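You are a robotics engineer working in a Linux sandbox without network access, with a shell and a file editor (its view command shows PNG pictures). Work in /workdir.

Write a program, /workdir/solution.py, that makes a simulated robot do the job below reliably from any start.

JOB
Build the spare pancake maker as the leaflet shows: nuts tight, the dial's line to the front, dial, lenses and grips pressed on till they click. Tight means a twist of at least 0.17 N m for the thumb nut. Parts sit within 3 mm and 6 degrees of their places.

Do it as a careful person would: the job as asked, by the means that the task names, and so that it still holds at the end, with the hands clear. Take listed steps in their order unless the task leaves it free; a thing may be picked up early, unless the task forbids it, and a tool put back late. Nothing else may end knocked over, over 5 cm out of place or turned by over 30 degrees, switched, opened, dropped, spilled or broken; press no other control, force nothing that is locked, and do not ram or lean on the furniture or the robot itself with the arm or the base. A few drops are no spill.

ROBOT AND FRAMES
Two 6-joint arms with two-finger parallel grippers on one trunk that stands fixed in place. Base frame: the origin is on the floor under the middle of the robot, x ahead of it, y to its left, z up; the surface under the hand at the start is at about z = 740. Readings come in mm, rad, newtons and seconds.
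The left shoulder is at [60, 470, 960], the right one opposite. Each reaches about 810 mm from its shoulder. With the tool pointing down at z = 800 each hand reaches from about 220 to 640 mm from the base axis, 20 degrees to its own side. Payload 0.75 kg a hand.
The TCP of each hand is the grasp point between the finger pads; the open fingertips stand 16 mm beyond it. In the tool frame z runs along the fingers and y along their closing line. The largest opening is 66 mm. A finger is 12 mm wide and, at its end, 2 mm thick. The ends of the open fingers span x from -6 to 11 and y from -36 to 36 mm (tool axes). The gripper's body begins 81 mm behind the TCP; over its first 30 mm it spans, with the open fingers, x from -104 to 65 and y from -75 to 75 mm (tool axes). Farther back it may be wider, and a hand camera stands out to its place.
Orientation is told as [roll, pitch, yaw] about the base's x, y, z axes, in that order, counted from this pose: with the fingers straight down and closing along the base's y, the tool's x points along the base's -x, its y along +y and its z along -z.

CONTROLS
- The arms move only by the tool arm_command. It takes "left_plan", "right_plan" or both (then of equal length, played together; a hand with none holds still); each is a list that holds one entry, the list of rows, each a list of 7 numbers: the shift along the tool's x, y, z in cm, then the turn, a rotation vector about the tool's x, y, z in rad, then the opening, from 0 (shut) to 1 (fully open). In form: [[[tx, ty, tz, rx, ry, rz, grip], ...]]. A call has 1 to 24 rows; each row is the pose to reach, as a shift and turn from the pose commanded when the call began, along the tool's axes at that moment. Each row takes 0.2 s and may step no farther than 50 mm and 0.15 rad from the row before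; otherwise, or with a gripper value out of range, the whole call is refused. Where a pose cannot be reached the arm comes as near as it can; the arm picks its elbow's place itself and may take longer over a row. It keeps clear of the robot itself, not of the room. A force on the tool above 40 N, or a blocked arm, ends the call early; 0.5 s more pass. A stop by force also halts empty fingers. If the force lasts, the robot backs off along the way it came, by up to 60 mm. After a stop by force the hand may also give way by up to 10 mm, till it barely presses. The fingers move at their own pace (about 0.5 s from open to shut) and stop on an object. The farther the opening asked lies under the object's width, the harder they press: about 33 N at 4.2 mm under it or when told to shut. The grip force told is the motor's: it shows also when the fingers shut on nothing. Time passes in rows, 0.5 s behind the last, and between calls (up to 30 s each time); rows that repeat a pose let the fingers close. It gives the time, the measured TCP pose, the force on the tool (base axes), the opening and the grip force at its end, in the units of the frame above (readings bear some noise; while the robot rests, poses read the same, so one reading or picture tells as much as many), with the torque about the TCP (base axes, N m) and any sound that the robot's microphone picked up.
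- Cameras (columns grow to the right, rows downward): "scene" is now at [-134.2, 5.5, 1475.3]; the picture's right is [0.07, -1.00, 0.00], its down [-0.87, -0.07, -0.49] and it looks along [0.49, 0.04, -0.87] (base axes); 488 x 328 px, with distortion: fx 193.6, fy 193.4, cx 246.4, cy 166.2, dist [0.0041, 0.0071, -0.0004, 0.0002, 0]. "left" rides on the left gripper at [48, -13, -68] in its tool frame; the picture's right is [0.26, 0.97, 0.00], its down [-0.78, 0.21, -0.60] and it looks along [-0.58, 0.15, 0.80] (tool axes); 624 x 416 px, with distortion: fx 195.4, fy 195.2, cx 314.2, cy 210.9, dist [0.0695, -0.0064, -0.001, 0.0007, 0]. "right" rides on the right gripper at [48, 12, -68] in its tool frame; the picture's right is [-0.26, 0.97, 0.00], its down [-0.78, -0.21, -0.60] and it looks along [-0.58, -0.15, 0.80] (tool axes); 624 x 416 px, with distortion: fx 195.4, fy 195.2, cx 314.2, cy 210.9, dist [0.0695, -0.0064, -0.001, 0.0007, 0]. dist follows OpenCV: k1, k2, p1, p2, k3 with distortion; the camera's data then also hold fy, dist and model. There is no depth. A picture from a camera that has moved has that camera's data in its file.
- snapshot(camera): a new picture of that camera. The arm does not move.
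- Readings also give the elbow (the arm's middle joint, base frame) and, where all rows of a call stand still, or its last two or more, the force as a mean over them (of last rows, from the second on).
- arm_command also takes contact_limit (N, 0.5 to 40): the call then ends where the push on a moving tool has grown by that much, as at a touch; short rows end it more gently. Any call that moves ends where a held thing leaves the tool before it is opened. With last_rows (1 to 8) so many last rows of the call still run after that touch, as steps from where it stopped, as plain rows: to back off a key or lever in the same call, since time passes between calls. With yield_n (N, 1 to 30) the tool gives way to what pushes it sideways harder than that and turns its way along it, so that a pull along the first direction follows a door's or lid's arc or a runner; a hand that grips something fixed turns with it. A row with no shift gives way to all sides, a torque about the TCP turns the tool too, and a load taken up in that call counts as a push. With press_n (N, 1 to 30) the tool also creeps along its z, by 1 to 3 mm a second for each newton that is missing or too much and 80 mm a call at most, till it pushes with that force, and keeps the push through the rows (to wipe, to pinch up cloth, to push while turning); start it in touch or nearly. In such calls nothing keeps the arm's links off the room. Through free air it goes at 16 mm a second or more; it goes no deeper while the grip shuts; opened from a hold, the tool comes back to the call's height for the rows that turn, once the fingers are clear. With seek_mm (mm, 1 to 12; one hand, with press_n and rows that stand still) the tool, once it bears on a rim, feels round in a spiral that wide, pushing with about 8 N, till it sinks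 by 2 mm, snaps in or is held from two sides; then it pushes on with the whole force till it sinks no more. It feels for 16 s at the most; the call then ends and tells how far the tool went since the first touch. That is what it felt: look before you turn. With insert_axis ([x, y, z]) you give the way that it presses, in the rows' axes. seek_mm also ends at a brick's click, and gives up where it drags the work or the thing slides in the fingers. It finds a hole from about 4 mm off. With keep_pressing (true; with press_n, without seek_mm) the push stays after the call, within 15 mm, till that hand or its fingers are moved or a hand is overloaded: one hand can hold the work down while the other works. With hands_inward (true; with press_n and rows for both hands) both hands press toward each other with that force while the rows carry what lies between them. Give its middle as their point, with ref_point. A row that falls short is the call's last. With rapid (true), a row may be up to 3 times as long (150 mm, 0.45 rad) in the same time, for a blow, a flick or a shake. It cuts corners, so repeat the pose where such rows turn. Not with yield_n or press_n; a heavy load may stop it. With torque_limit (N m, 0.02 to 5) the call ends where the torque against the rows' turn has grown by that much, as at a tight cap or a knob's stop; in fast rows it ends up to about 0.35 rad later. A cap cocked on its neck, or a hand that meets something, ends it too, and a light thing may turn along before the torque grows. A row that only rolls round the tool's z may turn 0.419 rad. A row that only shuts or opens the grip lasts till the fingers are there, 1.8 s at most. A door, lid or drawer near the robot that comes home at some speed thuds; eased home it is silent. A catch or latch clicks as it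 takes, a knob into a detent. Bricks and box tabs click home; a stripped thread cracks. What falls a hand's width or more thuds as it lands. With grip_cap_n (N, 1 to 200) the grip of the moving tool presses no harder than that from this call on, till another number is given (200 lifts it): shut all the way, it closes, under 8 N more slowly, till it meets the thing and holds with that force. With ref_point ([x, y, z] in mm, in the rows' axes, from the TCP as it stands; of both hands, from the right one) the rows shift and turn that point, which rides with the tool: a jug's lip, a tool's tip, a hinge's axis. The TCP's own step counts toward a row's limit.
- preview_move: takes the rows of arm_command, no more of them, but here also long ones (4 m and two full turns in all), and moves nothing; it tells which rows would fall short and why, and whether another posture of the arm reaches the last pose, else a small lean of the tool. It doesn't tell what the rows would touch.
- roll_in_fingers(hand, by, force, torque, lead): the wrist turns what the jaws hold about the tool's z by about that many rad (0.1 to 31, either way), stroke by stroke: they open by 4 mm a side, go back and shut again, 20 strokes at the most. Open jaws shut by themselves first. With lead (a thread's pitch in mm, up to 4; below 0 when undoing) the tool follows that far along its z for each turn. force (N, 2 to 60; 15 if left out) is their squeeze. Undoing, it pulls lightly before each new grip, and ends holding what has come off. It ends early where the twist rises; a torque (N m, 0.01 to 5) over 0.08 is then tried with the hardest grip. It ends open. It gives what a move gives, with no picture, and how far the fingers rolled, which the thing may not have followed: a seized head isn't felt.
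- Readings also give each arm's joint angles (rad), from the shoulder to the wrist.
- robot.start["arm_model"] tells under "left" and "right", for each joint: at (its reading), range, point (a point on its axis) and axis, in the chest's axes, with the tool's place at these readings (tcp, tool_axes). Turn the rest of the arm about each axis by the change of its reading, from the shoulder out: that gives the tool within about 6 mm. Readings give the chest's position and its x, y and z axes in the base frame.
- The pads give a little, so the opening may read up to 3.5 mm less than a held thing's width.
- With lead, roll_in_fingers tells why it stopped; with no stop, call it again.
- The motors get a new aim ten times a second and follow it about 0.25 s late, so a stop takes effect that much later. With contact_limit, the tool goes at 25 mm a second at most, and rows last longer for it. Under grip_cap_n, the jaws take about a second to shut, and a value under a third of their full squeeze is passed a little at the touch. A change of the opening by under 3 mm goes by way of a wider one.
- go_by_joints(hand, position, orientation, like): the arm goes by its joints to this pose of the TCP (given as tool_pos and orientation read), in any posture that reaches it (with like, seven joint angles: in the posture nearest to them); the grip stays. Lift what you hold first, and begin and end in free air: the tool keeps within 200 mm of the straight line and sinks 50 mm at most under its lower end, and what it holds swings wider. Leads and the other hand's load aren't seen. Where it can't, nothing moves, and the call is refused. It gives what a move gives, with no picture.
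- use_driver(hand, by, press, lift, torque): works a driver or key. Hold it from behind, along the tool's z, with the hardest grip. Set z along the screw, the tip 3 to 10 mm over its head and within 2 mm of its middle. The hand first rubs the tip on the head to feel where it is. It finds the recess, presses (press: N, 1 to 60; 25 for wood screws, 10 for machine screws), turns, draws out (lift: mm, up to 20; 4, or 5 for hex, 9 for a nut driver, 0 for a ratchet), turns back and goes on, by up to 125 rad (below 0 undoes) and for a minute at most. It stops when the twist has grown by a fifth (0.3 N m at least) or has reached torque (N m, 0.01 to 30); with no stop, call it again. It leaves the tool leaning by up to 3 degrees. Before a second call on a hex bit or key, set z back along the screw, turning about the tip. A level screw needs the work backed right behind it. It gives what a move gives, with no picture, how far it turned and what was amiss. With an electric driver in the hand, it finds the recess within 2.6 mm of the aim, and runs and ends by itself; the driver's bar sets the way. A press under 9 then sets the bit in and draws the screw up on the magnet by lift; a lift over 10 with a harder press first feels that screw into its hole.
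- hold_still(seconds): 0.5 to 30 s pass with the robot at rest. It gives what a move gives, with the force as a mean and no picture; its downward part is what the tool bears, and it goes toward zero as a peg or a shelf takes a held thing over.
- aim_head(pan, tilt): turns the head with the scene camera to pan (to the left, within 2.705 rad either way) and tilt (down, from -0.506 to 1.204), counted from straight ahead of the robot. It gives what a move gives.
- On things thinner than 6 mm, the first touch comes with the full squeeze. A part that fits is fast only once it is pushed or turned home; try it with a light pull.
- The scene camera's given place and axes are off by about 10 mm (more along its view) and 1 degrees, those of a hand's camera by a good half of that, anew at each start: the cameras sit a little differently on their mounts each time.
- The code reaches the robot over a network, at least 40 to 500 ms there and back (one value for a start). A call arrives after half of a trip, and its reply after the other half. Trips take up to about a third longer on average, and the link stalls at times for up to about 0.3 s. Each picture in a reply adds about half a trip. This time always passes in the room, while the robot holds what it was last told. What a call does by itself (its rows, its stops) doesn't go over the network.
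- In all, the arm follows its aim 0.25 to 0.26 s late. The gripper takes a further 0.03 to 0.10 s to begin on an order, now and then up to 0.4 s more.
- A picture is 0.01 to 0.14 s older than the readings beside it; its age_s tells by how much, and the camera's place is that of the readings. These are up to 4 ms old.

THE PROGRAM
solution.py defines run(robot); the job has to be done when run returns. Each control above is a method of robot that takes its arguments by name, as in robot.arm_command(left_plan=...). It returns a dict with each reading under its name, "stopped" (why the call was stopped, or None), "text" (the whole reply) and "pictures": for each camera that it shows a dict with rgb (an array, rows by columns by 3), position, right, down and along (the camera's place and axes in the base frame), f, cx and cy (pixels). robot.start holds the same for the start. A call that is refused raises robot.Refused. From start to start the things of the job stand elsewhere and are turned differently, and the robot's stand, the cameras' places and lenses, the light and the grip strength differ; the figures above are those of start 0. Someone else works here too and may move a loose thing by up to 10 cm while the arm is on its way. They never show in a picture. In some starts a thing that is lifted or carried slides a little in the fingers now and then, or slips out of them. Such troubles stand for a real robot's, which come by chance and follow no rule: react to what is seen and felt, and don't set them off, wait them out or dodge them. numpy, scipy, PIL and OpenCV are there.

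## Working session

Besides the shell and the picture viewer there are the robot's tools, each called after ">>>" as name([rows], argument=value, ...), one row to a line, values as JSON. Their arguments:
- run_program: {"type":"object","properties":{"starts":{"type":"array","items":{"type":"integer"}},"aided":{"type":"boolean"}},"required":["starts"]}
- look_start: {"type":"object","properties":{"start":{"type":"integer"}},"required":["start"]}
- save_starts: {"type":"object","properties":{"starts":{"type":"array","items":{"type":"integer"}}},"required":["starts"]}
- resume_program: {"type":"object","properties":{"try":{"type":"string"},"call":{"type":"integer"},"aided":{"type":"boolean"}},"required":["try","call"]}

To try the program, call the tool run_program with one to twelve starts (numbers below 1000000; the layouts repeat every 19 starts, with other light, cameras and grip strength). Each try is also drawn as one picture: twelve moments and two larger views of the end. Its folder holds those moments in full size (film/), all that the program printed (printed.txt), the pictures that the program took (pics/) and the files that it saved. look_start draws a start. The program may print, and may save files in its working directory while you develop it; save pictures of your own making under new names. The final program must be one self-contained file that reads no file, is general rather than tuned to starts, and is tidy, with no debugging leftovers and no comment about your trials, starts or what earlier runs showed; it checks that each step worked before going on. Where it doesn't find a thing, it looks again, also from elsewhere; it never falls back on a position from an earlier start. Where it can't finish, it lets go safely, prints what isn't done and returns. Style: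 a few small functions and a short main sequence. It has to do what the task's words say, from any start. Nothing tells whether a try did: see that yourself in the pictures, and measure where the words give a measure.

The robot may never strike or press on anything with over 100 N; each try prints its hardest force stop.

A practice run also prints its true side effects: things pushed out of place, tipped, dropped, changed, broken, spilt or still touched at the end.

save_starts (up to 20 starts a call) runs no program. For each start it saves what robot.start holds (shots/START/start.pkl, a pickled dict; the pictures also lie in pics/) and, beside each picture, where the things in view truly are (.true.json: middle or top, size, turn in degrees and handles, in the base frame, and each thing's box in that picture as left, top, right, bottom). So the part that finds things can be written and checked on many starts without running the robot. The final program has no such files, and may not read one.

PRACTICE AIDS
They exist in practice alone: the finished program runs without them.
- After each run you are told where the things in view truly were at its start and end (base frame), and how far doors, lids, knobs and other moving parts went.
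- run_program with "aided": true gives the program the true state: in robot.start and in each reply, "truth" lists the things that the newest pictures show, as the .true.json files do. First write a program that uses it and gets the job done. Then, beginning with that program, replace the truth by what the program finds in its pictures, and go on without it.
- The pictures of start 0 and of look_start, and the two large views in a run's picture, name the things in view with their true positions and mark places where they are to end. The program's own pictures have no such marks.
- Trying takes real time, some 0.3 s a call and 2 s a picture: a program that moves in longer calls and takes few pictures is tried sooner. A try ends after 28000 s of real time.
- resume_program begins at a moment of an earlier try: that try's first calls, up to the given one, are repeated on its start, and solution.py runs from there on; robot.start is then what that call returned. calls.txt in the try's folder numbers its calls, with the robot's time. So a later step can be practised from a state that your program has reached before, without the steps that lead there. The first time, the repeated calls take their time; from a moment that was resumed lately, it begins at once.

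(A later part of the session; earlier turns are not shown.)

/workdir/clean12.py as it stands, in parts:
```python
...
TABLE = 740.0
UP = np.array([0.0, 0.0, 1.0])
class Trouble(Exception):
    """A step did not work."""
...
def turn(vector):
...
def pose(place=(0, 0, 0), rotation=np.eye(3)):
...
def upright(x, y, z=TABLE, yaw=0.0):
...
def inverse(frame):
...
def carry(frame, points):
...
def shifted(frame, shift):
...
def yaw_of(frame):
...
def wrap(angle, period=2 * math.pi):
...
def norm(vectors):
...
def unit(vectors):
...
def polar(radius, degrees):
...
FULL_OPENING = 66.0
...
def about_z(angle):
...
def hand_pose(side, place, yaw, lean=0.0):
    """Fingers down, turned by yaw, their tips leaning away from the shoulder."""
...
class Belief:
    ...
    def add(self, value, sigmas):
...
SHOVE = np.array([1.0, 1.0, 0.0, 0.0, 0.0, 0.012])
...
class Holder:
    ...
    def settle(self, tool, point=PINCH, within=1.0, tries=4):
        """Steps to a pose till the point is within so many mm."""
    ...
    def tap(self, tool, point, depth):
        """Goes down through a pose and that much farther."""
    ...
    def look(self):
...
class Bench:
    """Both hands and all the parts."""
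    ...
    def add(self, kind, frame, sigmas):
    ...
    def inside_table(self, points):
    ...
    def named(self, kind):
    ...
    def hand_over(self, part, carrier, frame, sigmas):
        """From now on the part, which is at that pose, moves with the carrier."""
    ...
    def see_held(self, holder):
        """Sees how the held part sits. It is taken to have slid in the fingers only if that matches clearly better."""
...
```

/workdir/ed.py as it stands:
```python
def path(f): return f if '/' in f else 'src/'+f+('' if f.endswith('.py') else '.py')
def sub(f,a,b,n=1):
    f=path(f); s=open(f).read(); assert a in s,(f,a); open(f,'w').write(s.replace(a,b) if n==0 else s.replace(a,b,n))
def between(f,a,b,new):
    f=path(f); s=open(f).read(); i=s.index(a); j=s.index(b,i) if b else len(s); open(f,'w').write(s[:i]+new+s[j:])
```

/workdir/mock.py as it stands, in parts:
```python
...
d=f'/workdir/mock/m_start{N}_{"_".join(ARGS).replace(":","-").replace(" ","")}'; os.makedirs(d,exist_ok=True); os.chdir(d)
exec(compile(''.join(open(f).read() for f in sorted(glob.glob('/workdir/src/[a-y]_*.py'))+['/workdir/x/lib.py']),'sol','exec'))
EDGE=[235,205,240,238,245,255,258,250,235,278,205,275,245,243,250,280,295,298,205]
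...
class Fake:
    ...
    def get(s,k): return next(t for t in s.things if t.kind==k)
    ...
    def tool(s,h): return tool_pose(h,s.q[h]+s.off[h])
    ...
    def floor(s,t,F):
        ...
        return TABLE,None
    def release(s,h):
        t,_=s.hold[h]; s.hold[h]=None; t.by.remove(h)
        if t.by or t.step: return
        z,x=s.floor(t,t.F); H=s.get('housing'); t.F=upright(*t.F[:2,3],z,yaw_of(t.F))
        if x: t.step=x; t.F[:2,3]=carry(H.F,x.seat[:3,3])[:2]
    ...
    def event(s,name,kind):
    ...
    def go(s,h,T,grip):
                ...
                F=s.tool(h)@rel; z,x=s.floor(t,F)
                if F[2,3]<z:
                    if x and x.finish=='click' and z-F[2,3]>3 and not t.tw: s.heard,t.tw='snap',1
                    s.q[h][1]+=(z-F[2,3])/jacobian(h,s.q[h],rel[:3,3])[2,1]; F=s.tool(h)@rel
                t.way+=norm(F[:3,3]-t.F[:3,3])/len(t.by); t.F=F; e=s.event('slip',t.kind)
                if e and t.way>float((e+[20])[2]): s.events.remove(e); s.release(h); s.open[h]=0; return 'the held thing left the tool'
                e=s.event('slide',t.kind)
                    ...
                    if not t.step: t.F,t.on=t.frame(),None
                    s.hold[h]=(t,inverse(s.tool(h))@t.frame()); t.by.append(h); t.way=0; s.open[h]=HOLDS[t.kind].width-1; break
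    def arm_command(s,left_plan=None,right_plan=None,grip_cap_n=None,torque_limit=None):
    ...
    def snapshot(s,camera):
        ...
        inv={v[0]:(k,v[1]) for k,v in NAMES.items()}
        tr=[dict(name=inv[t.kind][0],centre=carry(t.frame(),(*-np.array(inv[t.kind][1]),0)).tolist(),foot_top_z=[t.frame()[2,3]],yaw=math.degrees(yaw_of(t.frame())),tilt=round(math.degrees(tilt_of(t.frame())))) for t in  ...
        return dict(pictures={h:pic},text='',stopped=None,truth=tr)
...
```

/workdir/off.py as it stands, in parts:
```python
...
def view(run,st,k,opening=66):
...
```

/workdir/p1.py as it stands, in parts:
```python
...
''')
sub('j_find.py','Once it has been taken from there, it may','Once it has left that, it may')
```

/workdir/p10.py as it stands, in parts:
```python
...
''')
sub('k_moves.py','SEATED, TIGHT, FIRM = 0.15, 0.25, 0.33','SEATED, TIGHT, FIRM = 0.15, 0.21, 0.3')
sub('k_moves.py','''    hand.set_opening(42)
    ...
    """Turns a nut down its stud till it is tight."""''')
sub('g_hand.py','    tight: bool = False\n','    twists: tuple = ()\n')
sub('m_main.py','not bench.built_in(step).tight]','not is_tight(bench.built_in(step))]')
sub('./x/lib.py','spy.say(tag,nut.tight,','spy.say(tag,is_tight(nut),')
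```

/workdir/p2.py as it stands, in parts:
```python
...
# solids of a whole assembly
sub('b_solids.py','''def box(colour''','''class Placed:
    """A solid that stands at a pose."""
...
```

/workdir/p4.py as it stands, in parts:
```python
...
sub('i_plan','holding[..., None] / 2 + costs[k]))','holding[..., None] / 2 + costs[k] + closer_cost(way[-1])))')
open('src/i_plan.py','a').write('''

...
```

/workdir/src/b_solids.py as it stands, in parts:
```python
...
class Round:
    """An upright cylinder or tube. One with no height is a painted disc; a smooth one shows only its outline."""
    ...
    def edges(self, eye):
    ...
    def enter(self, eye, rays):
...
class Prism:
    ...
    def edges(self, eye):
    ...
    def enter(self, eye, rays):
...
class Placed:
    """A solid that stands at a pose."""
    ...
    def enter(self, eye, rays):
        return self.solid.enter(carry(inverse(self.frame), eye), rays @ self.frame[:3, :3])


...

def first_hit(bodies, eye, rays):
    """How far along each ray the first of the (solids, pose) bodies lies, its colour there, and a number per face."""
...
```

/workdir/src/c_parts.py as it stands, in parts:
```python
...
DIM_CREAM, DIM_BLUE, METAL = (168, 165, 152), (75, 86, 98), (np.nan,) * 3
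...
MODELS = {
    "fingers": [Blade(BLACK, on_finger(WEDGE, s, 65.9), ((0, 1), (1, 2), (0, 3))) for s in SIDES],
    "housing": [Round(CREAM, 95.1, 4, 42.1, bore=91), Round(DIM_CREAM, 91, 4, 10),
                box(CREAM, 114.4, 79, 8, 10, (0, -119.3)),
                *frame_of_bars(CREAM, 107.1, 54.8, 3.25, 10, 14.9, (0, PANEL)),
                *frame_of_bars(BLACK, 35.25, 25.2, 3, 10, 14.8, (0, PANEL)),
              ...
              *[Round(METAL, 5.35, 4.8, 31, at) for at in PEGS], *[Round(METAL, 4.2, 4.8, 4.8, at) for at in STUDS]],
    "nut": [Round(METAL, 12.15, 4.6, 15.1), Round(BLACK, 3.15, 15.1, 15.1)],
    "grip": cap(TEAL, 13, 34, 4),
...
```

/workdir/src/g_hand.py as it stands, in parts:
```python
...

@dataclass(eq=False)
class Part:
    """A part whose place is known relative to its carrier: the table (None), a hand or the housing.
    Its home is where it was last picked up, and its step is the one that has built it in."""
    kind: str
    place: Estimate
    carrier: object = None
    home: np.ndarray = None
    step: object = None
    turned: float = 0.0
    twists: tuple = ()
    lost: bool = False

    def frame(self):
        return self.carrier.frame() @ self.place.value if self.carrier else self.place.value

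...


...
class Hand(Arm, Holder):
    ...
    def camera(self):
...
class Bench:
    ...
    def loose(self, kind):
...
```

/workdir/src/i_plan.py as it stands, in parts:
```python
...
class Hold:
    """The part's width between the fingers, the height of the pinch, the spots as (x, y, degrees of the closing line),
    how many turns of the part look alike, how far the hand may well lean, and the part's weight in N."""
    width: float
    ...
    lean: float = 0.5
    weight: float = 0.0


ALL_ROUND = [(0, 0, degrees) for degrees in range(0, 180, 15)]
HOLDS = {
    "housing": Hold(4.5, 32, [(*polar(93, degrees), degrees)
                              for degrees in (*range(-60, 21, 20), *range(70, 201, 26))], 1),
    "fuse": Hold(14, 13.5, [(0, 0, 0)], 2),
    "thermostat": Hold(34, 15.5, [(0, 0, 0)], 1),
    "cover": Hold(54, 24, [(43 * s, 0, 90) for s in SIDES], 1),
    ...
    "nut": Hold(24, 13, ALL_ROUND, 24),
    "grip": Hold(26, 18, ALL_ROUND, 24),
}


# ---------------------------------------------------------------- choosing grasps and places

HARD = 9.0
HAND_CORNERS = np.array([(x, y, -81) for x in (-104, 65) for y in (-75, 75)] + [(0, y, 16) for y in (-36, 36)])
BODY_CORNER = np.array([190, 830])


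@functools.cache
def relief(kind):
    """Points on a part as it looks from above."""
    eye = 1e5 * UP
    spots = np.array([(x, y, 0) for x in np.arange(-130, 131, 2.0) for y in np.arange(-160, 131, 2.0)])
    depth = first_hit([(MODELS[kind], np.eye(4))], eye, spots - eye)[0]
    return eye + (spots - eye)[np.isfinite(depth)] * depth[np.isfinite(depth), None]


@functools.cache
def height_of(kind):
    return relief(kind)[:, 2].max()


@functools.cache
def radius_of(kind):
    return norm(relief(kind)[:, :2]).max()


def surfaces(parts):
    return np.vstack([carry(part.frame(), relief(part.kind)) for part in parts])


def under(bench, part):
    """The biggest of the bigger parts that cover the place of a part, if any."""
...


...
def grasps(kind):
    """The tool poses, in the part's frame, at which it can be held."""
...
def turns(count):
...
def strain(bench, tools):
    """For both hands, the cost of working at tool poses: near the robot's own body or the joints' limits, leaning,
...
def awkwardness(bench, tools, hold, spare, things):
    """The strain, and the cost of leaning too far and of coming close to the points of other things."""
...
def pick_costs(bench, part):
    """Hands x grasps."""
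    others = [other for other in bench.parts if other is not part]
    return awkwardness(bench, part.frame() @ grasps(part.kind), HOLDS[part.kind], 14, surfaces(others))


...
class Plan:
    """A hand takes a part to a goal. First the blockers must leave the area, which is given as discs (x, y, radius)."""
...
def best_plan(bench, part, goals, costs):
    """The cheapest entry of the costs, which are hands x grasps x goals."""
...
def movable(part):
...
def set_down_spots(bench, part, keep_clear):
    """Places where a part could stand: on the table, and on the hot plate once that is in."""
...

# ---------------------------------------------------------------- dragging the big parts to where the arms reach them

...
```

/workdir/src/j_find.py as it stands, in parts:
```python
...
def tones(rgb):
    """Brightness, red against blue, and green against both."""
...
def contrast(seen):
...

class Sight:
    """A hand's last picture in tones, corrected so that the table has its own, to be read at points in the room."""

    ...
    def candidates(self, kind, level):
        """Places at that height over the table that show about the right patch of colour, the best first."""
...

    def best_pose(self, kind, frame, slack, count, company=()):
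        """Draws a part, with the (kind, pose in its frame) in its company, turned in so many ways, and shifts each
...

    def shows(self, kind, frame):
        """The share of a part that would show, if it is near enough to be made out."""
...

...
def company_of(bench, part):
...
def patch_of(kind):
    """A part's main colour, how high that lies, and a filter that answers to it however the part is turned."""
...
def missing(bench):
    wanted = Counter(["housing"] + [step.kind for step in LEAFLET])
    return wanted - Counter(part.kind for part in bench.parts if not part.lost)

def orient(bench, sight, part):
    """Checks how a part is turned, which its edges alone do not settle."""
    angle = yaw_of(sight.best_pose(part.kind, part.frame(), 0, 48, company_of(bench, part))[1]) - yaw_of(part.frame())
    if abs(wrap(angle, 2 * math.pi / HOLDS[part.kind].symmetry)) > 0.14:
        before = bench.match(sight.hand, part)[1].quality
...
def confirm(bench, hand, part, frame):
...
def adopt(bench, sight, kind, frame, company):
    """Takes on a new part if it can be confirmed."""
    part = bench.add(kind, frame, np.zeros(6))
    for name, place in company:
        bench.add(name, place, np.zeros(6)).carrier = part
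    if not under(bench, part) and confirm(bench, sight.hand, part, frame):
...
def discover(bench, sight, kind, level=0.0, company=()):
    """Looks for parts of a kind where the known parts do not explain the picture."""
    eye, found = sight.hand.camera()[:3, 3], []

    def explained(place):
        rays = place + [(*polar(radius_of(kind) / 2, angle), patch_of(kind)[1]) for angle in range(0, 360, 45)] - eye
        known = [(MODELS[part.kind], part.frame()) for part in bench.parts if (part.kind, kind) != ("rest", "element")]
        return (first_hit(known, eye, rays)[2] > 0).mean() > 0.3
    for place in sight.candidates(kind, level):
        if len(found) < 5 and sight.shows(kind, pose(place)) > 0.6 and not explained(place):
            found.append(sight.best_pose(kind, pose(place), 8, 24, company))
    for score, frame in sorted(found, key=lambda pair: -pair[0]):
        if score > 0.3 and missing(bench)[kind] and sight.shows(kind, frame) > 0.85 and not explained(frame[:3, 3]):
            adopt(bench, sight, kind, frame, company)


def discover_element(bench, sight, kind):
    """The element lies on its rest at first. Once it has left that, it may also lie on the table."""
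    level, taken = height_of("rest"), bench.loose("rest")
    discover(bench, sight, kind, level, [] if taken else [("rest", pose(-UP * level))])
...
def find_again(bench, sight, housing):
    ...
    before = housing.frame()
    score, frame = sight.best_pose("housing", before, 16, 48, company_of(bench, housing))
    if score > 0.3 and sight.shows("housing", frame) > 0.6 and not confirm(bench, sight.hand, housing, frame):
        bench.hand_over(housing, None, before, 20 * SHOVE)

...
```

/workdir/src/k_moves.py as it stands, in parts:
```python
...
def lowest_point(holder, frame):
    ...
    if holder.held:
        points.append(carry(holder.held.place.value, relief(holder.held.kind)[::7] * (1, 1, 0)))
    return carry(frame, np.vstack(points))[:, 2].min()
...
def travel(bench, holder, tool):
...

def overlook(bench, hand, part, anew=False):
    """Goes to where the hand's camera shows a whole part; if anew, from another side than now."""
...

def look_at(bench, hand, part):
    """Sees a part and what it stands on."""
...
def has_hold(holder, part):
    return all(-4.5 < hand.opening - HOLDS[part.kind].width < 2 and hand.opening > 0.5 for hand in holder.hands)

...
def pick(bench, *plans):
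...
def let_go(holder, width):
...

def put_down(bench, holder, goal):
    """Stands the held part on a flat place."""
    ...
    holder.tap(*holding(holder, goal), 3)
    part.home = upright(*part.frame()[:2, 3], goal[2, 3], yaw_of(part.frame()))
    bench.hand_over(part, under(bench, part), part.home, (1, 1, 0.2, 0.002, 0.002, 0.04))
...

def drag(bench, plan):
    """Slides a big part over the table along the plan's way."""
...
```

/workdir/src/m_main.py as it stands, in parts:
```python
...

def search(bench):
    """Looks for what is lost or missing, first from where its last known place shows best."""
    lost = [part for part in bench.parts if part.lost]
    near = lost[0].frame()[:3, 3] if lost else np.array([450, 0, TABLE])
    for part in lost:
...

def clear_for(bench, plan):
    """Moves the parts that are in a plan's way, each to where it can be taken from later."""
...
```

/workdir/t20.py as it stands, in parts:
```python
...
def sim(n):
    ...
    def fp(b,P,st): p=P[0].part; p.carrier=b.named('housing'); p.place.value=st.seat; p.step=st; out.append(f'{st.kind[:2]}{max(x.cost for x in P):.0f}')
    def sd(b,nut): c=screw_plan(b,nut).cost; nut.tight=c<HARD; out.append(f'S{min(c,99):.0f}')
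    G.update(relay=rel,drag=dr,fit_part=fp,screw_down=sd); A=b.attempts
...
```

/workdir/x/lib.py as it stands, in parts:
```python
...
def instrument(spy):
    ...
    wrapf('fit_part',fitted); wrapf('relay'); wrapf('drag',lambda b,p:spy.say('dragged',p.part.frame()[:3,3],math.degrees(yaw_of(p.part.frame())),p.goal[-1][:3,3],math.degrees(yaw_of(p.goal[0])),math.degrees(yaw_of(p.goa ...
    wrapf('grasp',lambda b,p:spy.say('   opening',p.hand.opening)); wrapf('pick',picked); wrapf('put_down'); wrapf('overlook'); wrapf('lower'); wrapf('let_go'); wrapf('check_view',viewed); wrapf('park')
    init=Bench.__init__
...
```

View /workdir/v/a.png

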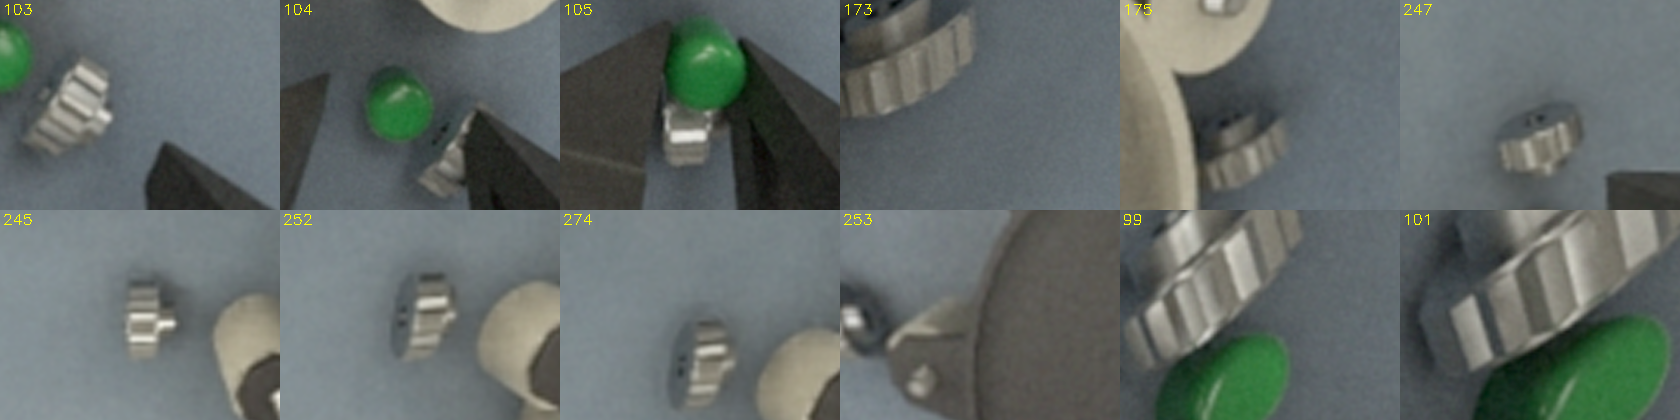

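```bash
cd /workdir
cat > p11.py <<'E'
from ed import *
sub('b_solids.py','''        return self.solid.enter(carry(inverse(self.frame), eye), rays @ self.frame[:3, :3])
''','''        depth, on_end = self.solid.enter(carry(inverse(self.frame), eye), rays @ self.frame[:3, :3])
        return depth, on_end == (abs(self.frame[2, 2]) > 0.7)
''')
sub('b_solids.py','''def first_hit(''','''def skeleton(solids):
    return np.vstack([solid.edges(np.full(3, 1e3))[:, :3] for solid in solids])


def first_hit(''')
sub('c_parts.py','''"nut": [Round(METAL, 12.15, 4.6, 15.1),''','''"nut": [Round(METAL, 12.15, 4.6, 15.1), Round(METAL, 4.5, 0, 4.6),''')
sub('i_plan.py','''    how many turns of the part look alike, how far the hand may well lean, and the part's weight in N."""''',
'''    how many turns of the part look alike, how far the hand may well lean, the part's weight in N, and how much
    narrower it may prove."""''')
sub('i_plan.py','''    weight: float = 0.0

''','''    weight: float = 0.0
    slack: float = 4.5

''')
sub('i_plan.py','''    "grip": Hold(26, 18, ALL_ROUND, 24),
}
''','''    "grip": Hold(26, 18, ALL_ROUND, 24),
}


def fallen_kind(kind, name, middle, tip, yaw=0):
    """Adds a way in which a part may lie after a fall as a kind of its own: turned by yaw and tipped over the x axis
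    (in degrees), with the point at that height on its axis over the origin. Returns the name and the part's pose."""
    name, rotation = f"{kind} ({name})", turn((math.radians(tip), 0, 0)) @ about_z(math.radians(yaw))
    points = (skeleton(MODELS[kind]) - UP * middle) @ rotation.T
    height, width = -points[:, 2].min(), 2 * np.abs(points[:, :2]).max()
    frame, symmetry = pose(UP * height, rotation) @ pose(-UP * middle), HOLDS[kind].symmetry if tip == 180 else 1
    spots = [spot for spot in ALL_ROUND if symmetry == 24 or abs(wrap(spot[2], 90)) < 20]
    MODELS[name] = [Placed(solid, frame) for solid in MODELS[kind]]
    HOLDS[name] = Hold(width, max(height, 10.5), spots, symmetry, lean=0.9, slack=width - 8)
    return name, frame


FALLEN = dict([
    fallen_kind("fuse", "on its side", 9, 90, 90),
    fallen_kind("thermostat", "on its front", 12, 90),
    fallen_kind("green lens", "on its side", 8, 90),
    fallen_kind("red lens", "on its side", 8, 90),
    fallen_kind("dial", "on its edge", 8, 90),
    fallen_kind("dial", "upside down", 6, 180),
    fallen_kind("insulator", "on its side", 11, 90),
    fallen_kind("nut", "on its rim", 10.5, 90),
    fallen_kind("nut", "upside down", 9, 180),
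    fallen_kind("grip", "on its side", 19, 90),
])


def proper(kind):
    return kind.partition(" (")[0]
''')
sub('i_plan.py','''def under(bench, part):''','''def bulk(parts):
    """Points on the parts and under their tops."""
    points = np.vstack([surfaces(parts) - UP * depth for depth in range(0, 80, 5)])
    return points[points[:, 2] > TABLE]


def under(bench, part):''')
sub('i_plan.py','''HOLDS[part.kind], 14, surfaces(others))''','''HOLDS[part.kind], 14, bulk(others))''')
sub('i_plan.py','''# ---------------------------------------------------------------- dragging the big parts''','''# ---------------------------------------------------------------- standing a fallen part up again

@functools.cache
def rightings(kind):
    """The ways to turn a fallen part back by about a quarter turn, with the hand leaning first to one side and then
    to the other: the grasps, the poses in which the part then touches the origin, and the costs of falling short."""
    points, axis, ways = skeleton(MODELS[kind]), FALLEN[kind][:3, 2], []
    for (number, grasp), degrees in itertools.product(enumerate(grasps(kind)), (90, 82, 74, 66)):
        rotation = turn(grasp[:3, 1] * math.radians(degrees) * np.sign(grasp[2, 0]))
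        short = math.acos(np.clip(rotation[2] @ axis, -1, 1)) - max(math.acos(axis[2]) - math.pi / 2, 0)
        if short < 0.43 and rotation[2] @ grasp[:3, 2] < -0.62:
            ways.append((number, pose(-UP * (points @ rotation[2]).min(), rotation), 20 * short ** 2))
    return tuple(np.array(column) for column in zip(*ways))


def open_places(bench, part):
    """Poses on the table with room all round, and the points of the things that stand about."""
    others = [other for other in bench.parts if other is not part]
    spots = set_down_spots(bench, part, [(*other.frame()[:2, 3], radius_of(other.kind)) for other in others
                                         if movable(other)])
    spots = spots[(spots[:, 2] == TABLE) & (bench.inside_table(spots) > 50)]
    return np.vstack([pose(spot) @ turns(8) for spot in spots]), bulk(others)


def righting_plan(bench, part):
    """The best way to lift a fallen part and set it down turned back."""
    (numbers, turned, costs), (places, things) = rightings(part.kind), open_places(bench, part)
    costs = costs + pick_costs(bench, part)[:, numbers]
    best = np.argsort(costs.min(0))[:12]
    goals = places[:, None] @ turned[best]
    tools = (goals @ grasps(part.kind)[numbers[best]]).reshape(-1, 4, 4)
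    costs = costs[:, None, best] + awkwardness(bench, tools, HOLDS[part.kind], 8, things).reshape(2, *goals.shape[:2])
    costs += norm(places[:, None, :3, 3] - part.frame()[:3, 3]) / 300
    hand, place, way = np.unravel_index(costs.argmin(), costs.shape)
    return Plan(costs.min(), part, bench.hands[hand], grasps(part.kind)[numbers[best[way]]], goals[place, way])


def fetching_plan(bench, part):
    """The best way to take a fallen part, as it lies, to where it can be turned back."""
    (numbers, _, costs), (places, things) = rightings(part.kind), open_places(bench, part)
    numbers = np.unique(numbers[costs < 1.6])[:8]
    tools = (places[:, None] @ grasps(part.kind)[numbers]).reshape(-1, 4, 4)
    later = awkwardness(bench, tools, HOLDS[part.kind], 14, things).reshape(2, len(places), -1).min((0, 2))
    best = np.argsort(later)[:200]
    there = strain(bench, places[best] @ grasps(part.kind)[:, None]) + norm(places[best, :3, 3] - part.frame()[:3, 3]) / 300
    return best_plan(bench, part, places[best], pick_costs(bench, part)[..., None] + there + later[best])


# ---------------------------------------------------------------- dragging the big parts''')
sub('k_moves.py','''        points.append(carry(holder.held.place.value, relief(holder.held.kind)[::7] * (1, 1, 0)))''',
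'''        points += [carry(holder.held.place.value, relief(holder.held.kind)[::7] * (1, 1, top)) for top in (0, 1)]''')
sub('k_moves.py','''    return all(-4.5 < hand.opening - HOLDS[part.kind].width < 2 and hand.opening > 0.5 for hand in holder.hands)''',
'''    hold = HOLDS[part.kind]
    return all(max(hold.width - hold.slack, 0.5) < hand.opening < hold.width + 2 for hand in holder.hands)''')
between('k_moves.py','def put_down(','    part.home = upright(','''def touch_down(bench, holder, goal):
    travel(bench, holder, holding(holder, shifted(goal, UP * 25))[0])
    holder.look()
    bench.see_held(holder)
    holder.settle(*holding(holder, shifted(goal, UP * 4)), within=3)
    holder.tap(*holding(holder, goal), 3)


def put_down(bench, holder, goal):
    """Stands the held part on a flat place."""
    part = holder.held
    touch_down(bench, holder, goal)
''')
sub('k_moves.py','''def drag(bench, plan):''','''def stand_up(bench, part):
    """Turns a fallen part back, or first takes it to where that can be done. Afterwards it has to be found anew."""
    plan = righting_plan(bench, part)
    if plan.cost > 1.5 * HARD + bench.attempts[proper(part.kind)]:
        return relay(bench, fetching_plan(bench, part))
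    touch_down(bench, pick(bench, plan), plan.goal)
    bench.hand_over(part, None, part.frame(), SHOVE)
    part.lost = True
    let_go(plan.hand, plan.hand.opening + 4)


def drag(bench, plan):''')
E
python p11.py; sed -i 's/nut.tight=c<HARD/nut.twists=(1,)*int(c<HARD)/' t20.py
cat > t58.py <<'E'
from ck import *
import time
from tools import load,truth
EDGE=[235,205,240,238,245,255,258,250,235,278,205,275,245,243,250,280,295,298,205]
for k in FALLEN:
    n,T,c=rightings(k); print(k,len(grasps(k)),len(n),round(HOLDS[k].width,1),HOLDS[k].height,round(radius_of(k),1),round(height_of(k),1),sorted(set(np.round(c,1))))
def bench_for(L):
    b=Bench(type('R',(),{'start':load(L)}))
    for k,F in true_parts(truth(L)):
        b.add(k,F,[1]*6)
        if k=='element': b.add('rest',shifted(F,-20*UP),[1]*6)
    b.table_edges=ConvexHull(np.vstack([[(x,y) for x in (EDGE[L],600) for y in (-520,560)],surfaces(b.parts)[:,:2]])).equations
    return b
rng=np.random.default_rng(0)
for L in map(int,sys.argv[1:]):
  out=[]
  for k in FALLEN:
    b=bench_for(L); p=b.named(proper(k)); p.kind=k; p.place.value=upright(*p.frame()[:2,3],TABLE,rng.uniform(0,6.3)); t=time.time()
    r=righting_plan(b,p); s=f'{k[:5]}{k[-5:-1]} {min(r.cost,99):.0f}'
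    if r.cost>13.5:
        f=fetching_plan(b,p); p.place.value=f.goal; r=righting_plan(b,p); s+=f'>F{min(f.cost,99):.0f}>{min(r.cost,99):.0f}'
    out.append(s+f' [{math.degrees(tilt_of(r.grasp)):.0f},{math.degrees(tilt_of(r.goal@r.grasp)):.0f}] {time.time()-t:.0f}s')
  print(L,' | '.join(out))
E
export OMP_NUM_THREADS=1; python t58.py 0 5 7
```

```text
Traceback (most recent call last):
  File "/workdir/t58.py", line 6, in <module>
    n,T,c=rightings(k); print(k,len(grasps(k)),len(n),round(HOLDS[k].width,1),HOLDS[k].height,round(radius_of(k),1),round(height_of(k),1),sorted(set(np.round(c,1))))
    ^^^^^
ValueError: not enough values to unpack (expected 3, got 0)
```

```bash
cd /workdir; python - <<'E'
from ed import *
sub('i_plan.py','turn(grasp[:3, 1] * math.radians(degrees) * np.sign(grasp[2, 0]))','turn(-grasp[:3, 1] * math.radians(degrees) * np.sign(grasp[2, 0]))')
E
export OMP_NUM_THREADS=1; python t58.py 0 5 7
```

```text
fuse (on its side) 180 64 25.0 10.5 14.4 13.5 [np.float64(0.0), np.float64(0.4), np.float64(1.4), np.float64(1.6), np.float64(1.8), np.float64(2.9), np.float64(3.5)]
thermostat (on its front) 180 64 53.6 11.2 26.1 29.7 [np.float64(0.0), np.float64(0.4), np.float64(1.4), np.float64(1.6), np.float64(1.8), np.float64(2.9), np.float64(3.5)]
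green lens (on its side) 180 64 15.4 10.5 8.5 15.4 [np.float64(0.0), np.float64(0.4), np.float64(1.4), np.float64(1.6), np.float64(1.8), np.float64(2.9), np.float64(3.5)]
red lens (on its side) 180 64 15.4 10.5 8.5 15.4 [np.float64(0.0), np.float64(0.4), np.float64(1.4), np.float64(1.6), np.float64(1.8), np.float64(2.9), np.float64(3.5)]
dial (on its edge) 180 64 28.9 14.5 16.1 29.0 [np.float64(0.0), np.float64(0.4), np.float64(1.4), np.float64(1.6), np.float64(1.8), np.float64(2.9), np.float64(3.5)]
dial (upside down) 180 336 29.0 10.5 14.4 16.2 [np.float64(0.0), np.float64(0.4), np.float64(1.6), np.float64(3.5)]
insulator (on its side) 180 64 34.0 16.992534220649503 18.9 34.0 [np.float64(0.0), np.float64(0.4), np.float64(1.4), np.float64(1.6), np.float64(1.8), np.float64(2.9), np.float64(3.5)]
nut (on its rim) 180 64 24.2 12.15 12.6 24.3 [np.float64(0.0), np.float64(0.4), np.float64(1.4), np.float64(1.6), np.float64(1.8), np.float64(2.9), np.float64(3.5)]
nut (upside down) 360 672 24.3 10.5 12.0 15.1 [np.float64(0.0), np.float64(0.4), np.float64(1.6), np.float64(3.5)]
grip (on its side) 180 64 38.0 12.990460353660533 21.6 26.0 [np.float64(0.0), np.float64(0.4), np.float64(1.4), np.float64(1.6), np.float64(1.8), np.float64(2.9), np.float64(3.5)]
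0 fuse side 10 [28,46] 1s | thermront 7 [34,48] 0s | greenside 8 [41,41] 0s | red lside 8 [41,41] 1s | dial edge 10 [21,45] 0s | dial down 7 [41,41] 0s | insulside 7 [34,48] 0s | nut ( rim 8 [34,40] 1s | nut (down 7 [41,41] 0s | grip side 7 [41,41] 0s
5 fuse side 7 [41,41] 0s | thermront 7 [34,48] 0s | greenside 8 [41,41] 0s | red lside 8 [34,48] 0s | dial edge 99>F3>7 [41,41] 1s | dial down 7 [41,41] 0s | insulside 12 [34,48] 0s | nut ( rim 9 [41,41] 0s | nut (down 7 [34,48] 0s | grip side 8 [28,46] 0s
7 fuse side 9 [28,46] 0s | thermront 7 [34,48] 0s | greenside 12 [41,41] 0s | red lside 99>F5>8 [34,48] 1s | dial edge 99>F3>7 [41,41] 1s | dial down 7 [41,41] 0s | insulside 7 [41,41] 0s | nut ( rim 9 [28,46] 0s | nut (down 7 [41,41] 0s | grip side 99>F4>7 [34,48] 1s
```

```bash
cd /workdir; cat > p12.py <<'E'
from ed import *
sub('i_plan.py','''    frame, symmetry = pose(UP * height, rotation) @ pose(-UP * middle), HOLDS[kind].symmetry if tip == 180 else 1
''','''    frame, symmetry = pose(UP * height, rotation) @ pose(-UP * middle), 24 if tip == 180 else 1
''')
sub('i_plan.py','''    return kind.partition(" (")[0]
''','''    return kind.partition(" (")[0]


def ways_to_lie(kind):
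    return [proper(kind)] + [name for name in FALLEN if proper(name) == proper(kind)]
''')
between('j_find.py','    def best_pose(','    def shows(','''    def drawings(self, kinds, frame, slack, count, company=()):
        """Draws a part of each kind, with the (kind, pose in its frame) in its company, turned in so many ways, and
        shifts each drawing over the picture by up to slack cells, to where it explains the most contrast."""
        eye, cell = self.hand.camera()[:3, 3], max(radius_of(kind) + height_of(kind) / 2 + 6 for kind in kinds) / 28
        span = np.arange(-28 - slack, 29 + slack) * cell
        points = np.stack(np.meshgrid(span, span, height_of(kinds[0]) / 2, indexing="ij"), -1)[:, :, 0] + frame[:3, 3]
        seen, rays = contrast(self.at(points)), points[slack:slack + 57, slack:slack + 57].reshape(-1, 3) - eye
        blur, results = norm(frame[:3, 3] - eye) / self.view.focal[0] / cell, []
        for kind in kinds:
            for turned in frame @ turns(count)[:max(count // HOLDS[kind].symmetry, 1)]:
                bodies = [(MODELS[kind], turned)] + [(MODELS[name], turned @ place) for name, place in company]
                colour = np.nan_to_num(first_hit(bodies, eye, rays)[1], nan=180).reshape(57, 57, 3)
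                drawn = contrast(tones(cv2.GaussianBlur(colour, (0, 0), blur)))
                gains = 2 * cv2.matchTemplate(seen, drawn, cv2.TM_CCORR) - (drawn ** 2).sum()
                x, y = np.unravel_index(gains.argmax(), gains.shape)
                near = cv2.dilate(norm(drawn), np.ones((9, 9))) > 0.5
                share = gains.max() / ((seen[x:x + 57, y:y + 57][near] ** 2).sum() + 1)
                results.append(Drawing(gains.max(), share, kind, shifted(turned, cell * (np.r_[x, y, slack] - slack))))
        return results

    def best_drawing(self, *arguments):
        return max(self.drawings(*arguments), key=lambda drawing: drawing.gain)

''')
sub('j_find.py','''class Sight:''','''@dataclass
class Drawing:
    """How much of a picture's contrast a part at a pose explains, and what share of the contrast round it that is."""
    gain: float
    share: float
    kind: str
    frame: np.ndarray


class Sight:''')
sub('j_find.py','Counter(part.kind for part in bench.parts if not part.lost)','Counter(proper(part.kind) for part in bench.parts if not part.lost)')
sub('j_find.py','''    angle = yaw_of(sight.best_pose(part.kind, part.frame(), 0, 48, company_of(bench, part))[1]) - yaw_of(part.frame())
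''','''    drawing = sight.best_drawing([part.kind], part.frame(), 0, 48, company_of(bench, part))
    angle = yaw_of(drawing.frame) - yaw_of(part.frame())
''')
sub('j_find.py','''    part = bench.add(kind, frame, np.zeros(6))
    for name''','''    part = bench.add(kind, frame, np.zeros(6))
    part.doubtful = bench.table_edges is not None
    for name''')
between('j_find.py','    eye, found = sight.hand.camera()[:3, 3], []','def discover_element','''    eye, found = sight.hand.camera()[:3, 3], []
    kinds = [kind] if bench.table_edges is None else ways_to_lie(kind)

    def explained(place):
        rays = place + [(*polar(radius_of(kind) / 2, angle), patch_of(kind)[1]) for angle in range(0, 360, 45)] - eye
        known = [(MODELS[part.kind], part.frame()) for part in bench.parts if (part.kind, kind) != ("rest", "element")]
        return (first_hit(known, eye, rays)[2] > 0).mean() > 0.3
    for place in sight.candidates(kind, level):
        if len(found) < 5 and sight.shows(kind, pose(place)) > 0.6 and not explained(place):
            found.append(sight.best_drawing(kinds, pose(place), 8, 24, company))
    for drawing in sorted(found, key=lambda drawing: -drawing.share):
        in_full_view = sight.shows(drawing.kind, drawing.frame) > 0.85
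        if drawing.share > 0.3 and missing(bench)[kind] and in_full_view and not explained(drawing.frame[:3, 3]):
            adopt(bench, sight, drawing.kind, drawing.frame, company)


''')
sub('j_find.py','''    score, frame = sight.best_pose("housing", before, 16, 48, company_of(bench, housing))
    if score > 0.3 and sight.shows("housing", frame) > 0.6 and not confirm(bench, sight.hand, housing, frame):
''','''    best = sight.best_drawing(["housing"], before, 16, 48, company_of(bench, housing))
    if best.share > 0.3 and sight.shows("housing", best.frame) > 0.6 and not confirm(bench, sight.hand, housing, best.frame):
''')
sub('g_hand.py','    lost: bool = False\n','    lost: bool = False\n    doubtful: bool = False\n')
between('k_moves.py','def overlook(','def look_at(','''def view_poses(hand, part, distance):
    return np.array([hand_pose(hand.side, part.frame()[:3, 3], yaw, lean) @ pose((20, 0, -distance))
                     for yaw in np.arange(16) * math.pi / 8 for lean in (0, 0.2, 0.4)])


def overlook(bench, hand, part, anew=False):
    """Goes to where the hand's camera shows a whole part; if anew, from another side than now."""
    tools = view_poses(hand, part, 60 + radius_of(part.kind))
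    costs = strain(bench, tools)[bench.hands.index(hand)] + (2 if anew else -0.5) * tools[:, :3, 0] @ hand.frame()[:3, 0]
    hand.grip, tool = 1.0, tools[costs.argmin()]
    travel(bench, hand, shifted(tool, UP * max(TABLE + 95 - tool[2, 3], 0)))


def close_looks(bench, part, count):
    """Looks at a small part from near, from so many sides."""
    tools = np.vstack([view_poses(hand, part, distance) for hand in bench.hands for distance in (60, 85, 110)])
    costs = awkwardness(bench, tools, HOLDS[part.kind], FULL_OPENING, bulk(bench.parts)) + tools[:, 2, 3] / 25
    hand, costs = bench.hands[costs.min(1).argmin()], costs[costs.min(1).argmin()]
    for _ in range(count):
        hand.grip, tool = 1.0, tools[costs.argmin()]
        travel(bench, hand, tool)
        hand.look()
        yield Sight(hand)
        costs = costs + 1.5 * (1 + tools[:, :3, 0] @ tool[:3, 0]) ** 2


def examine(bench, part):
    """Tells whether a part stands, or how it lies."""
    kinds, shares = ways_to_lie(part.kind), 0
    for sight in close_looks(bench, part, 3):
        drawings = sight.drawings(kinds, upright(*part.frame()[:3, 3]), 8, 24)
        shares = shares + np.array([drawing.share for drawing in drawings])
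    best = drawings[shares.argmax()]
    part.kind, part.doubtful = best.kind, False
    if not confirm(bench, sight.hand, part, best.frame):
        part.lost = True
        raise Trouble(f"the {proper(part.kind)} cannot be made out")


''')
sub('m_main.py','''    search(bench)
    advance(bench, to_do(bench))
''','''    search(bench)
    set_right(bench)
    advance(bench, to_do(bench))
''')
sub('m_main.py','''def clear_for(bench, plan):''','''def set_right(bench):
    """Looks closely at the small parts that may have fallen over, and stands them up again."""
    for _ in range(8):
        for part in bench.parts:
            if part.doubtful and len(ways_to_lie(part.kind)) > 1:
                examine(bench, part)
        fallen = [part for part in bench.parts if part.kind in FALLEN]
        if not fallen:
            return
        stand_up(bench, fallen[0])
        search(bench)
    raise Trouble(f"the {proper(fallen[0].kind)} cannot be stood up")


def clear_for(bench, plan):''')
sub('k_moves.py','''    if plan.cost > 1.5 * HARD + bench.attempts[proper(part.kind)]:''','''    if plan.cost > 1.3 * HARD:''')
E
python p12.py
cat > x/e13.py <<'E'

MAXT=30
KINDS={0:['nut','grip','red lens','fuse','nut2'],1:['insulator','green lens','thermostat','dial','dial2']}[START%2]
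def tweak(spy,G):
    right0=rightings
    @functools.cache
    def rightings2(kind):
        if kind in FALLEN: return right0(kind)
        points,ways=skeleton(MODELS[kind]),[]
        for number,grasp in enumerate(grasps(kind)):
            rotation=turn(-grasp[:3,1]*math.radians(82)*np.sign(grasp[2,0]))
            if kind=='thermostat' and (rotation@(0,-1,0))[2]>0: continue
            if rotation[2]@grasp[:3,2]<-0.62: ways.append((number,pose(UP*(2-(points@rotation[2]).min()),rotation),0))
        return tuple(np.array(c) for c in zip(*ways))
    G['rightings']=rightings2
    def tr(kind,near):
        T=[t for t in spy.truth or [] if NAMES.get(t['name'],('',))[0]==kind]
        t=min(T,key=lambda t:norm(np.array(t['centre'][:2])-near[:2]),default=None)
        return t and (t['centre'],t['tilt'],t['yaw'])
    cl=close_looks
    def cl2(b,part,count):
        for s in cl(b,part,count):
            spy.keep(tag='close',pic=spy.pics,h=s.hand.side,cam=s.hand.camera(),mount=s.hand.mount.value,cast=s.hand.cast,frame=part.frame(),kind=part.kind,truth=tr(proper(part.kind),part.frame()[:3,3]),axis=spy.axis,parts=[(p.kind,p.frame()) for p in b.parts if p is not part])
            yield s
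    G['close_looks']=cl2
    def found(b,kind):
        "search and examine; returns the part"
        for k in range(2):
            try:
                search(b); p=[p for p in b.parts if p.doubtful and proper(p.kind)==kind][0]; spy.say('FOUND',p.kind,p.frame()[:3,3],tr(kind,p.frame()[:3,3]))
                examine(b,p); ax=(p.frame()@FALLEN.get(p.kind,np.eye(4)))[:3,2]
                spy.say('EXAMINED',p.kind,p.frame()[:3,3],'axis',ax*10,'expected',spy.axis*10,tr(kind,p.frame()[:3,3])); return p
            except Trouble as e:
                spy.say('!! found',e)
                if 'made out' in str(e): p.lost=False; return p
    def test(b,name):
        kind=name.rstrip('2'); twice=name!=kind
        if kind=='fuse': HOLDS['fuse']=Hold(25,12,[(0,0,90)],2); grasps.cache_clear()
        HOLDS[kind].lean=0.9
        plan=min((righting_plan(b,p) for p in b.loose(kind)),key=lambda p:p.cost); part=plan.part
        spy.say('==== TIP',name,plan.cost,plan.goal[:3,3])
        if plan.cost>20: return
        touch_down(b,pick(b,plan),plan.goal); F=part.frame(); spy.axis=F[:3,2]
        b.hand_over(part,None,F,SHOVE); part.lost=True; let_go(plan.hand,plan.hand.opening+4)
        if kind=='fuse': HOLDS['fuse']=Hold(14,13.5,[(0,0,0)],2); grasps.cache_clear()
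        HOLDS[kind].lean=0.5
        for rnd in range(4):
            p=found(b,kind)
            if p is None: return
            t=tr(kind,p.frame()[:3,3])
            if t and t[1]<10:
                p.kind=kind; return
            want=[k for k in ways_to_lie(kind)[1:] if ('down' in k)==(t[1]>135)][0] if t else p.kind
            ax=(p.frame()@FALLEN.get(p.kind,np.eye(4)))[:3,2]
            if p.kind!=want or 'down' not in want and ax[:2]@unit(spy.axis[:2])<0.7:
                spy.say('OVERRIDE',want); p.kind=want
                h=min(b.hands,key=lambda h:norm(h.frame()[:3,3]-p.frame()[:3,3])); s=Sight(h)
                D=[d for d in s.drawings([want],upright(*p.frame()[:3,3]),8,24) if 'down' in want or (d.frame@FALLEN[want])[:2,2]@unit(spy.axis[:2])>0.7]
                spy.say('confirm',confirm(b,h,p,max(D,key=lambda d:d.gain).frame))
            for k in range(2):
                if twice and rnd==0:
                    keep=FALLEN[p.kind]; FALLEN[p.kind]=keep@pose(rotation=turn((math.pi,0,0))); right0.cache_clear(); rightings2.cache_clear()
                plan=righting_plan(b,p); spy.say('== STAND UP',p.kind,plan.cost,plan.hand.side,p.frame()[:3,3],'->',plan.goal[:3,3],'leans',math.degrees(tilt_of(plan.grasp)),math.degrees(tilt_of(plan.goal@plan.grasp)))
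                try: stand_up(b,p)
                finally:
                    if twice and rnd==0: FALLEN[p.kind]=keep; right0.cache_clear(); rightings2.cache_clear()
                spy.axis=(p.frame()@FALLEN[p.kind])[:3,2]
                if p.lost: break
    def main2(robot):
        b=Bench(robot); survey(b); search(b)
        for p in b.parts: p.doubtful=False
        for name in KINDS:
            try: test(b,name)
            except Exception as e:
                spy.say('!!!! FAIL',name,traceback.format_exc()[-400:])
                with contextlib.suppress(Exception): free_hands(b)
            for p in b.parts: p.doubtful=False
    G['main']=main2
E
./build.sh x/lib.py x/e13.py; grep -n "best_pose" src/*.py
```

```text
(no output)
```

```bash
cd /workdir; python - <<'E'
from ed import *
f='./mock.py'
sub(f,"+['/workdir/x/lib.py'])","+['/workdir/x/lib.py']+os.environ.get('X','').split())")
sub(f,"""        z,x=s.floor(t,t.F); H=s.get('housing');""","""        P=t.F@FALLEN.get(t.kind,np.eye(4)); e=s.event('tip',proper(t.kind))
        if e and slip: s.events.remove(e); P=P@upright(0,0,0,rng.uniform(0,6.3))@pose(rotation=turn((math.radians(float((e+[90])[2])),0,0)))
        k=min(ways_to_lie(t.kind),key=lambda k:abs(math.acos(np.clip(P[2,2],-1,1))-math.acos(FALLEN.get(k,np.eye(4))[2,2])))
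        if k!=t.kind:
            A=FALLEN.get(k,np.eye(4)); t.kind=k; c=carry(P,(0,0,9))
            t.F=upright(*c[:2],TABLE,math.atan2(P[1,2],P[0,2])-math.atan2(A[1,2],A[0,2]) if abs(A[2,2])<.5 else yaw_of(P)); print('now',k,t.F[:2,3])
        z,x=s.floor(t,t.F); H=s.get('housing');""")
sub(f,"def release(s,h):","def release(s,h,slip=False):")
sub(f,"s.events.remove(e); s.release(h); s.open[h]=0","s.events.remove(e); s.release(h,True); s.open[h]=0")
sub(f,"""                if F[2,3]<z:
""","""                if F[2,2]<.9: z-=(skeleton(MODELS[t.kind])@F[2,:3]).min()
                if F[2,3]<z:
""")
sub(f,"s.open[h]=HOLDS[t.kind].width-1;","s.open[h]=np.ptp(carry(s.hold[h][1],skeleton(MODELS[t.kind]))[:,1])-1 if t.kind in FALLEN else HOLDS[t.kind].width-1;")
sub(f,"""name=inv[t.kind][0],centre=carry(t.frame(),(*-np.array(inv[t.kind][1]),0))""","""name=inv[proper(t.kind)][0],centre=carry(t.frame(),(*-np.array(inv[proper(t.kind)][1]),0))""")
sub(f,"tilt=round(math.degrees(tilt_of(t.frame())))) for t in s.things if t.kind in inv]","tilt=round(math.degrees(math.acos(np.clip((t.frame()@FALLEN.get(t.kind,np.eye(4)))[2,2],-1,1))))) for t in s.things if proper(t.kind) in inv]")
sub('./x/lib.py',"wrapf('put_down');","wrapf('put_down'); wrapf('stand_up'); wrapf('examine',lambda b,p:spy.say('   is',p.kind,p.frame()[:3,3]));")
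E
export OMP_NUM_THREADS=1; (X=/workdir/x/e13.py timeout 560 python mock.py 0 > v/m0.txt 2>&1 &  X=/workdir/x/e13.py timeout 560 python mock.py 5 > v/m5.txt 2>&1; wait); tail -n 20 v/m0.txt v/m5.txt | cut -c1-200; grep -hE "TIP|FOUND|EXAMINED|OVERRIDE|STAND|!!|Error|confirm" mock/m_start0_/trace.txt mock/m_start5_/trace.txt | cut -c1-200
```

```text
==> v/m0.txt <==
0 [] t 329 unused [] not in: ['thermostat', 'fuse', 'cover', 'shield', 'insulator', 'insulator', 'insulator', 'element', 'plate', 'dial', 'red lens', 'green lens', 'nut', 'grip', 'nut', 'grip'] nuts [

==> v/m5.txt <==
5 [] t 326 unused [] not in: ['thermostat', 'fuse', 'cover', 'shield', 'insulator', 'insulator', 'insulator', 'element', 'plate', 'dial', 'red lens', 'green lens', 'nut', 'grip', 'nut', 'grip'] nuts [
[30 p12 61s] ==== TIP nut 1.3805246147307206 [ 440. -175. 742.]
[47 p17 90s] FOUND nut [ 438.9 -176. 740. ] ([436.13156515496377, -175.34494989410695, 740.0], 0, -70.00696110631704)
[55 p20 111s] EXAMINED nut [ 438.7 -176. 740. ] axis [-0. 0. 10.] expected [ 0.1 0. 10. ] ([436.13156515496377, -175.34494989410695, 740.0], 0, -70.00696110631704)
[55 p20 111s] ==== TIP grip 1.3779808312650603 [ 365. -150. 742.]
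[73 p25 140s] FOUND grip [ 363.3 -149.9 740. ] ([360.3745849803735, -149.68019028202588, 740.0], 0, -65.59703896908084)
[81 p28 160s] EXAMINED grip [ 363.2 -150.1 740. ] axis [-0. 0. 10.] expected [ 0. 0. 10.] ([360.3745849803735, -149.68019028202588, 740.0], 0, -65.59703896908084)
[81 p28 160s] ==== TIP red lens 1.480414208012683 [440. 250. 741.7]
[101 p33 194s] FOUND red lens [439.6 250.3 740. ] ([436.1647623097224, 250.55297222895973, 740.0], 0, -8.21642369304354)
[110 p36 217s] EXAMINED red lens [439.4 250.7 740. ] axis [ 0. 0. 10.] expected [ 0.1 -0. 10. ] ([436.1647623097224, 250.55297222895973, 740.0], 0, -8.21642369304354)
[110 p36 217s] ==== TIP fuse 1.499710188662145 [540. 325. 741.8]
[130 p42 254s] FOUND fuse [539.9 325.6 740. ] ([536.2496326646518, 325.61511559164325, 740.0], 0, -0.04981543111857008)
[138 p45 274s] EXAMINED fuse [539.4 325.7 740. ] axis [-0. 0. 10.] expected [ 0. -0. 10.] ([536.2496326646518, 325.61511559164325, 740.0], 0, -0.04981543111857008)
[138 p45 274s] ==== TIP nut2 1.3227933816537152 [ 440. -175. 742.]
[157 p50 308s] FOUND nut [ 439.3 -175.8 740. ] ([436.4465456911119, -175.3371663728584, 740.0], 0, -70.04487432514642)
[165 p53 329s] EXAMINED nut [ 439.1 -175.9 740. ] axis [-0. -0. 10.] expected [ 0.1 0. 10. ] ([436.4465456911119, -175.3371663728584, 740.0], 0, -70.04487432514642)
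[30 p12 61s] ==== TIP insulator 1.3461079848168125 [ 440. -175. 742.]
[47 p17 90s] FOUND insulator [ 439.8 -175. 740. ] ([436.54690556124166, -179.48273093084805, 740.0], 0, -105.85510918958788)
[55 p20 110s] EXAMINED insulator [ 439.2 -175.2 740. ] axis [-0. 0. 10.] expected [ 0. 0.1 10. ] ([436.54690556124166, -179.48273093084805, 740.0], 0, -105.85510918958788)
[55 p20 110s] ==== TIP green lens 1.4324572627339631 [390. 125. 741.7]
[74 p25 144s] FOUND green lens [389.6 125.3 740. ] ([387.54602995079324, 121.11188215691321, 740.0], 0, -64.85970270165949)
[82 p28 164s] EXAMINED green lens [390.1 125.4 740. ] axis [-0. -0. 10.] expected [ 0. -0. 10.] ([387.54602995079324, 121.11188215691321, 740.0], 0, -64.85970270165949)
[82 p28 164s] ==== TIP thermostat 1.3428741789355978 [415. 250. 742.4]
[101 p33 200s] FOUND thermostat [413.6 251.3 740. ] ([414.5060175991807, 244.38700438844182, 740.0], 0, -135.1958877037772)
[109 p36 222s] EXAMINED thermostat [413.2 251. 740. ] axis [ 0. -0. 10.] expected [ 0.1 -0. 10. ] ([414.5060175991807, 244.38700438844182, 740.0], 0, -135.1958877037772)
[109 p36 222s] ==== TIP dial 1.4842876415796302 [465. 400. 742.]
[127 p41 253s] FOUND dial [464. 399.1 740. ] ([462.9697595424065, 394.3430276963604, 740.0], 0, -135.1519319261753)
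[135 p44 275s] EXAMINED dial [463.2 399. 740. ] axis [ 0. -0. 10.] expected [ 0.1 0. 10. ] ([462.9697595424065, 394.3430276963604, 740.0], 0, -135.1519319261753)
[135 p44 275s] ==== TIP dial2 1.362391296148504 [465. 400. 742.]
[152 p49 304s] FOUND dial [464.5 400.2 740. ] ([463.40109068694215, 395.2762002419243, 740.0], 0, -135.1961274726422)
[160 p52 326s] EXAMINED dial [463.7 400. 740. ] axis [ 0. 0. 10.] expected [ 0. -0. 10.] ([463.40109068694215, 395.2762002419243, 740.0], 0, -135.1961274726422)
```

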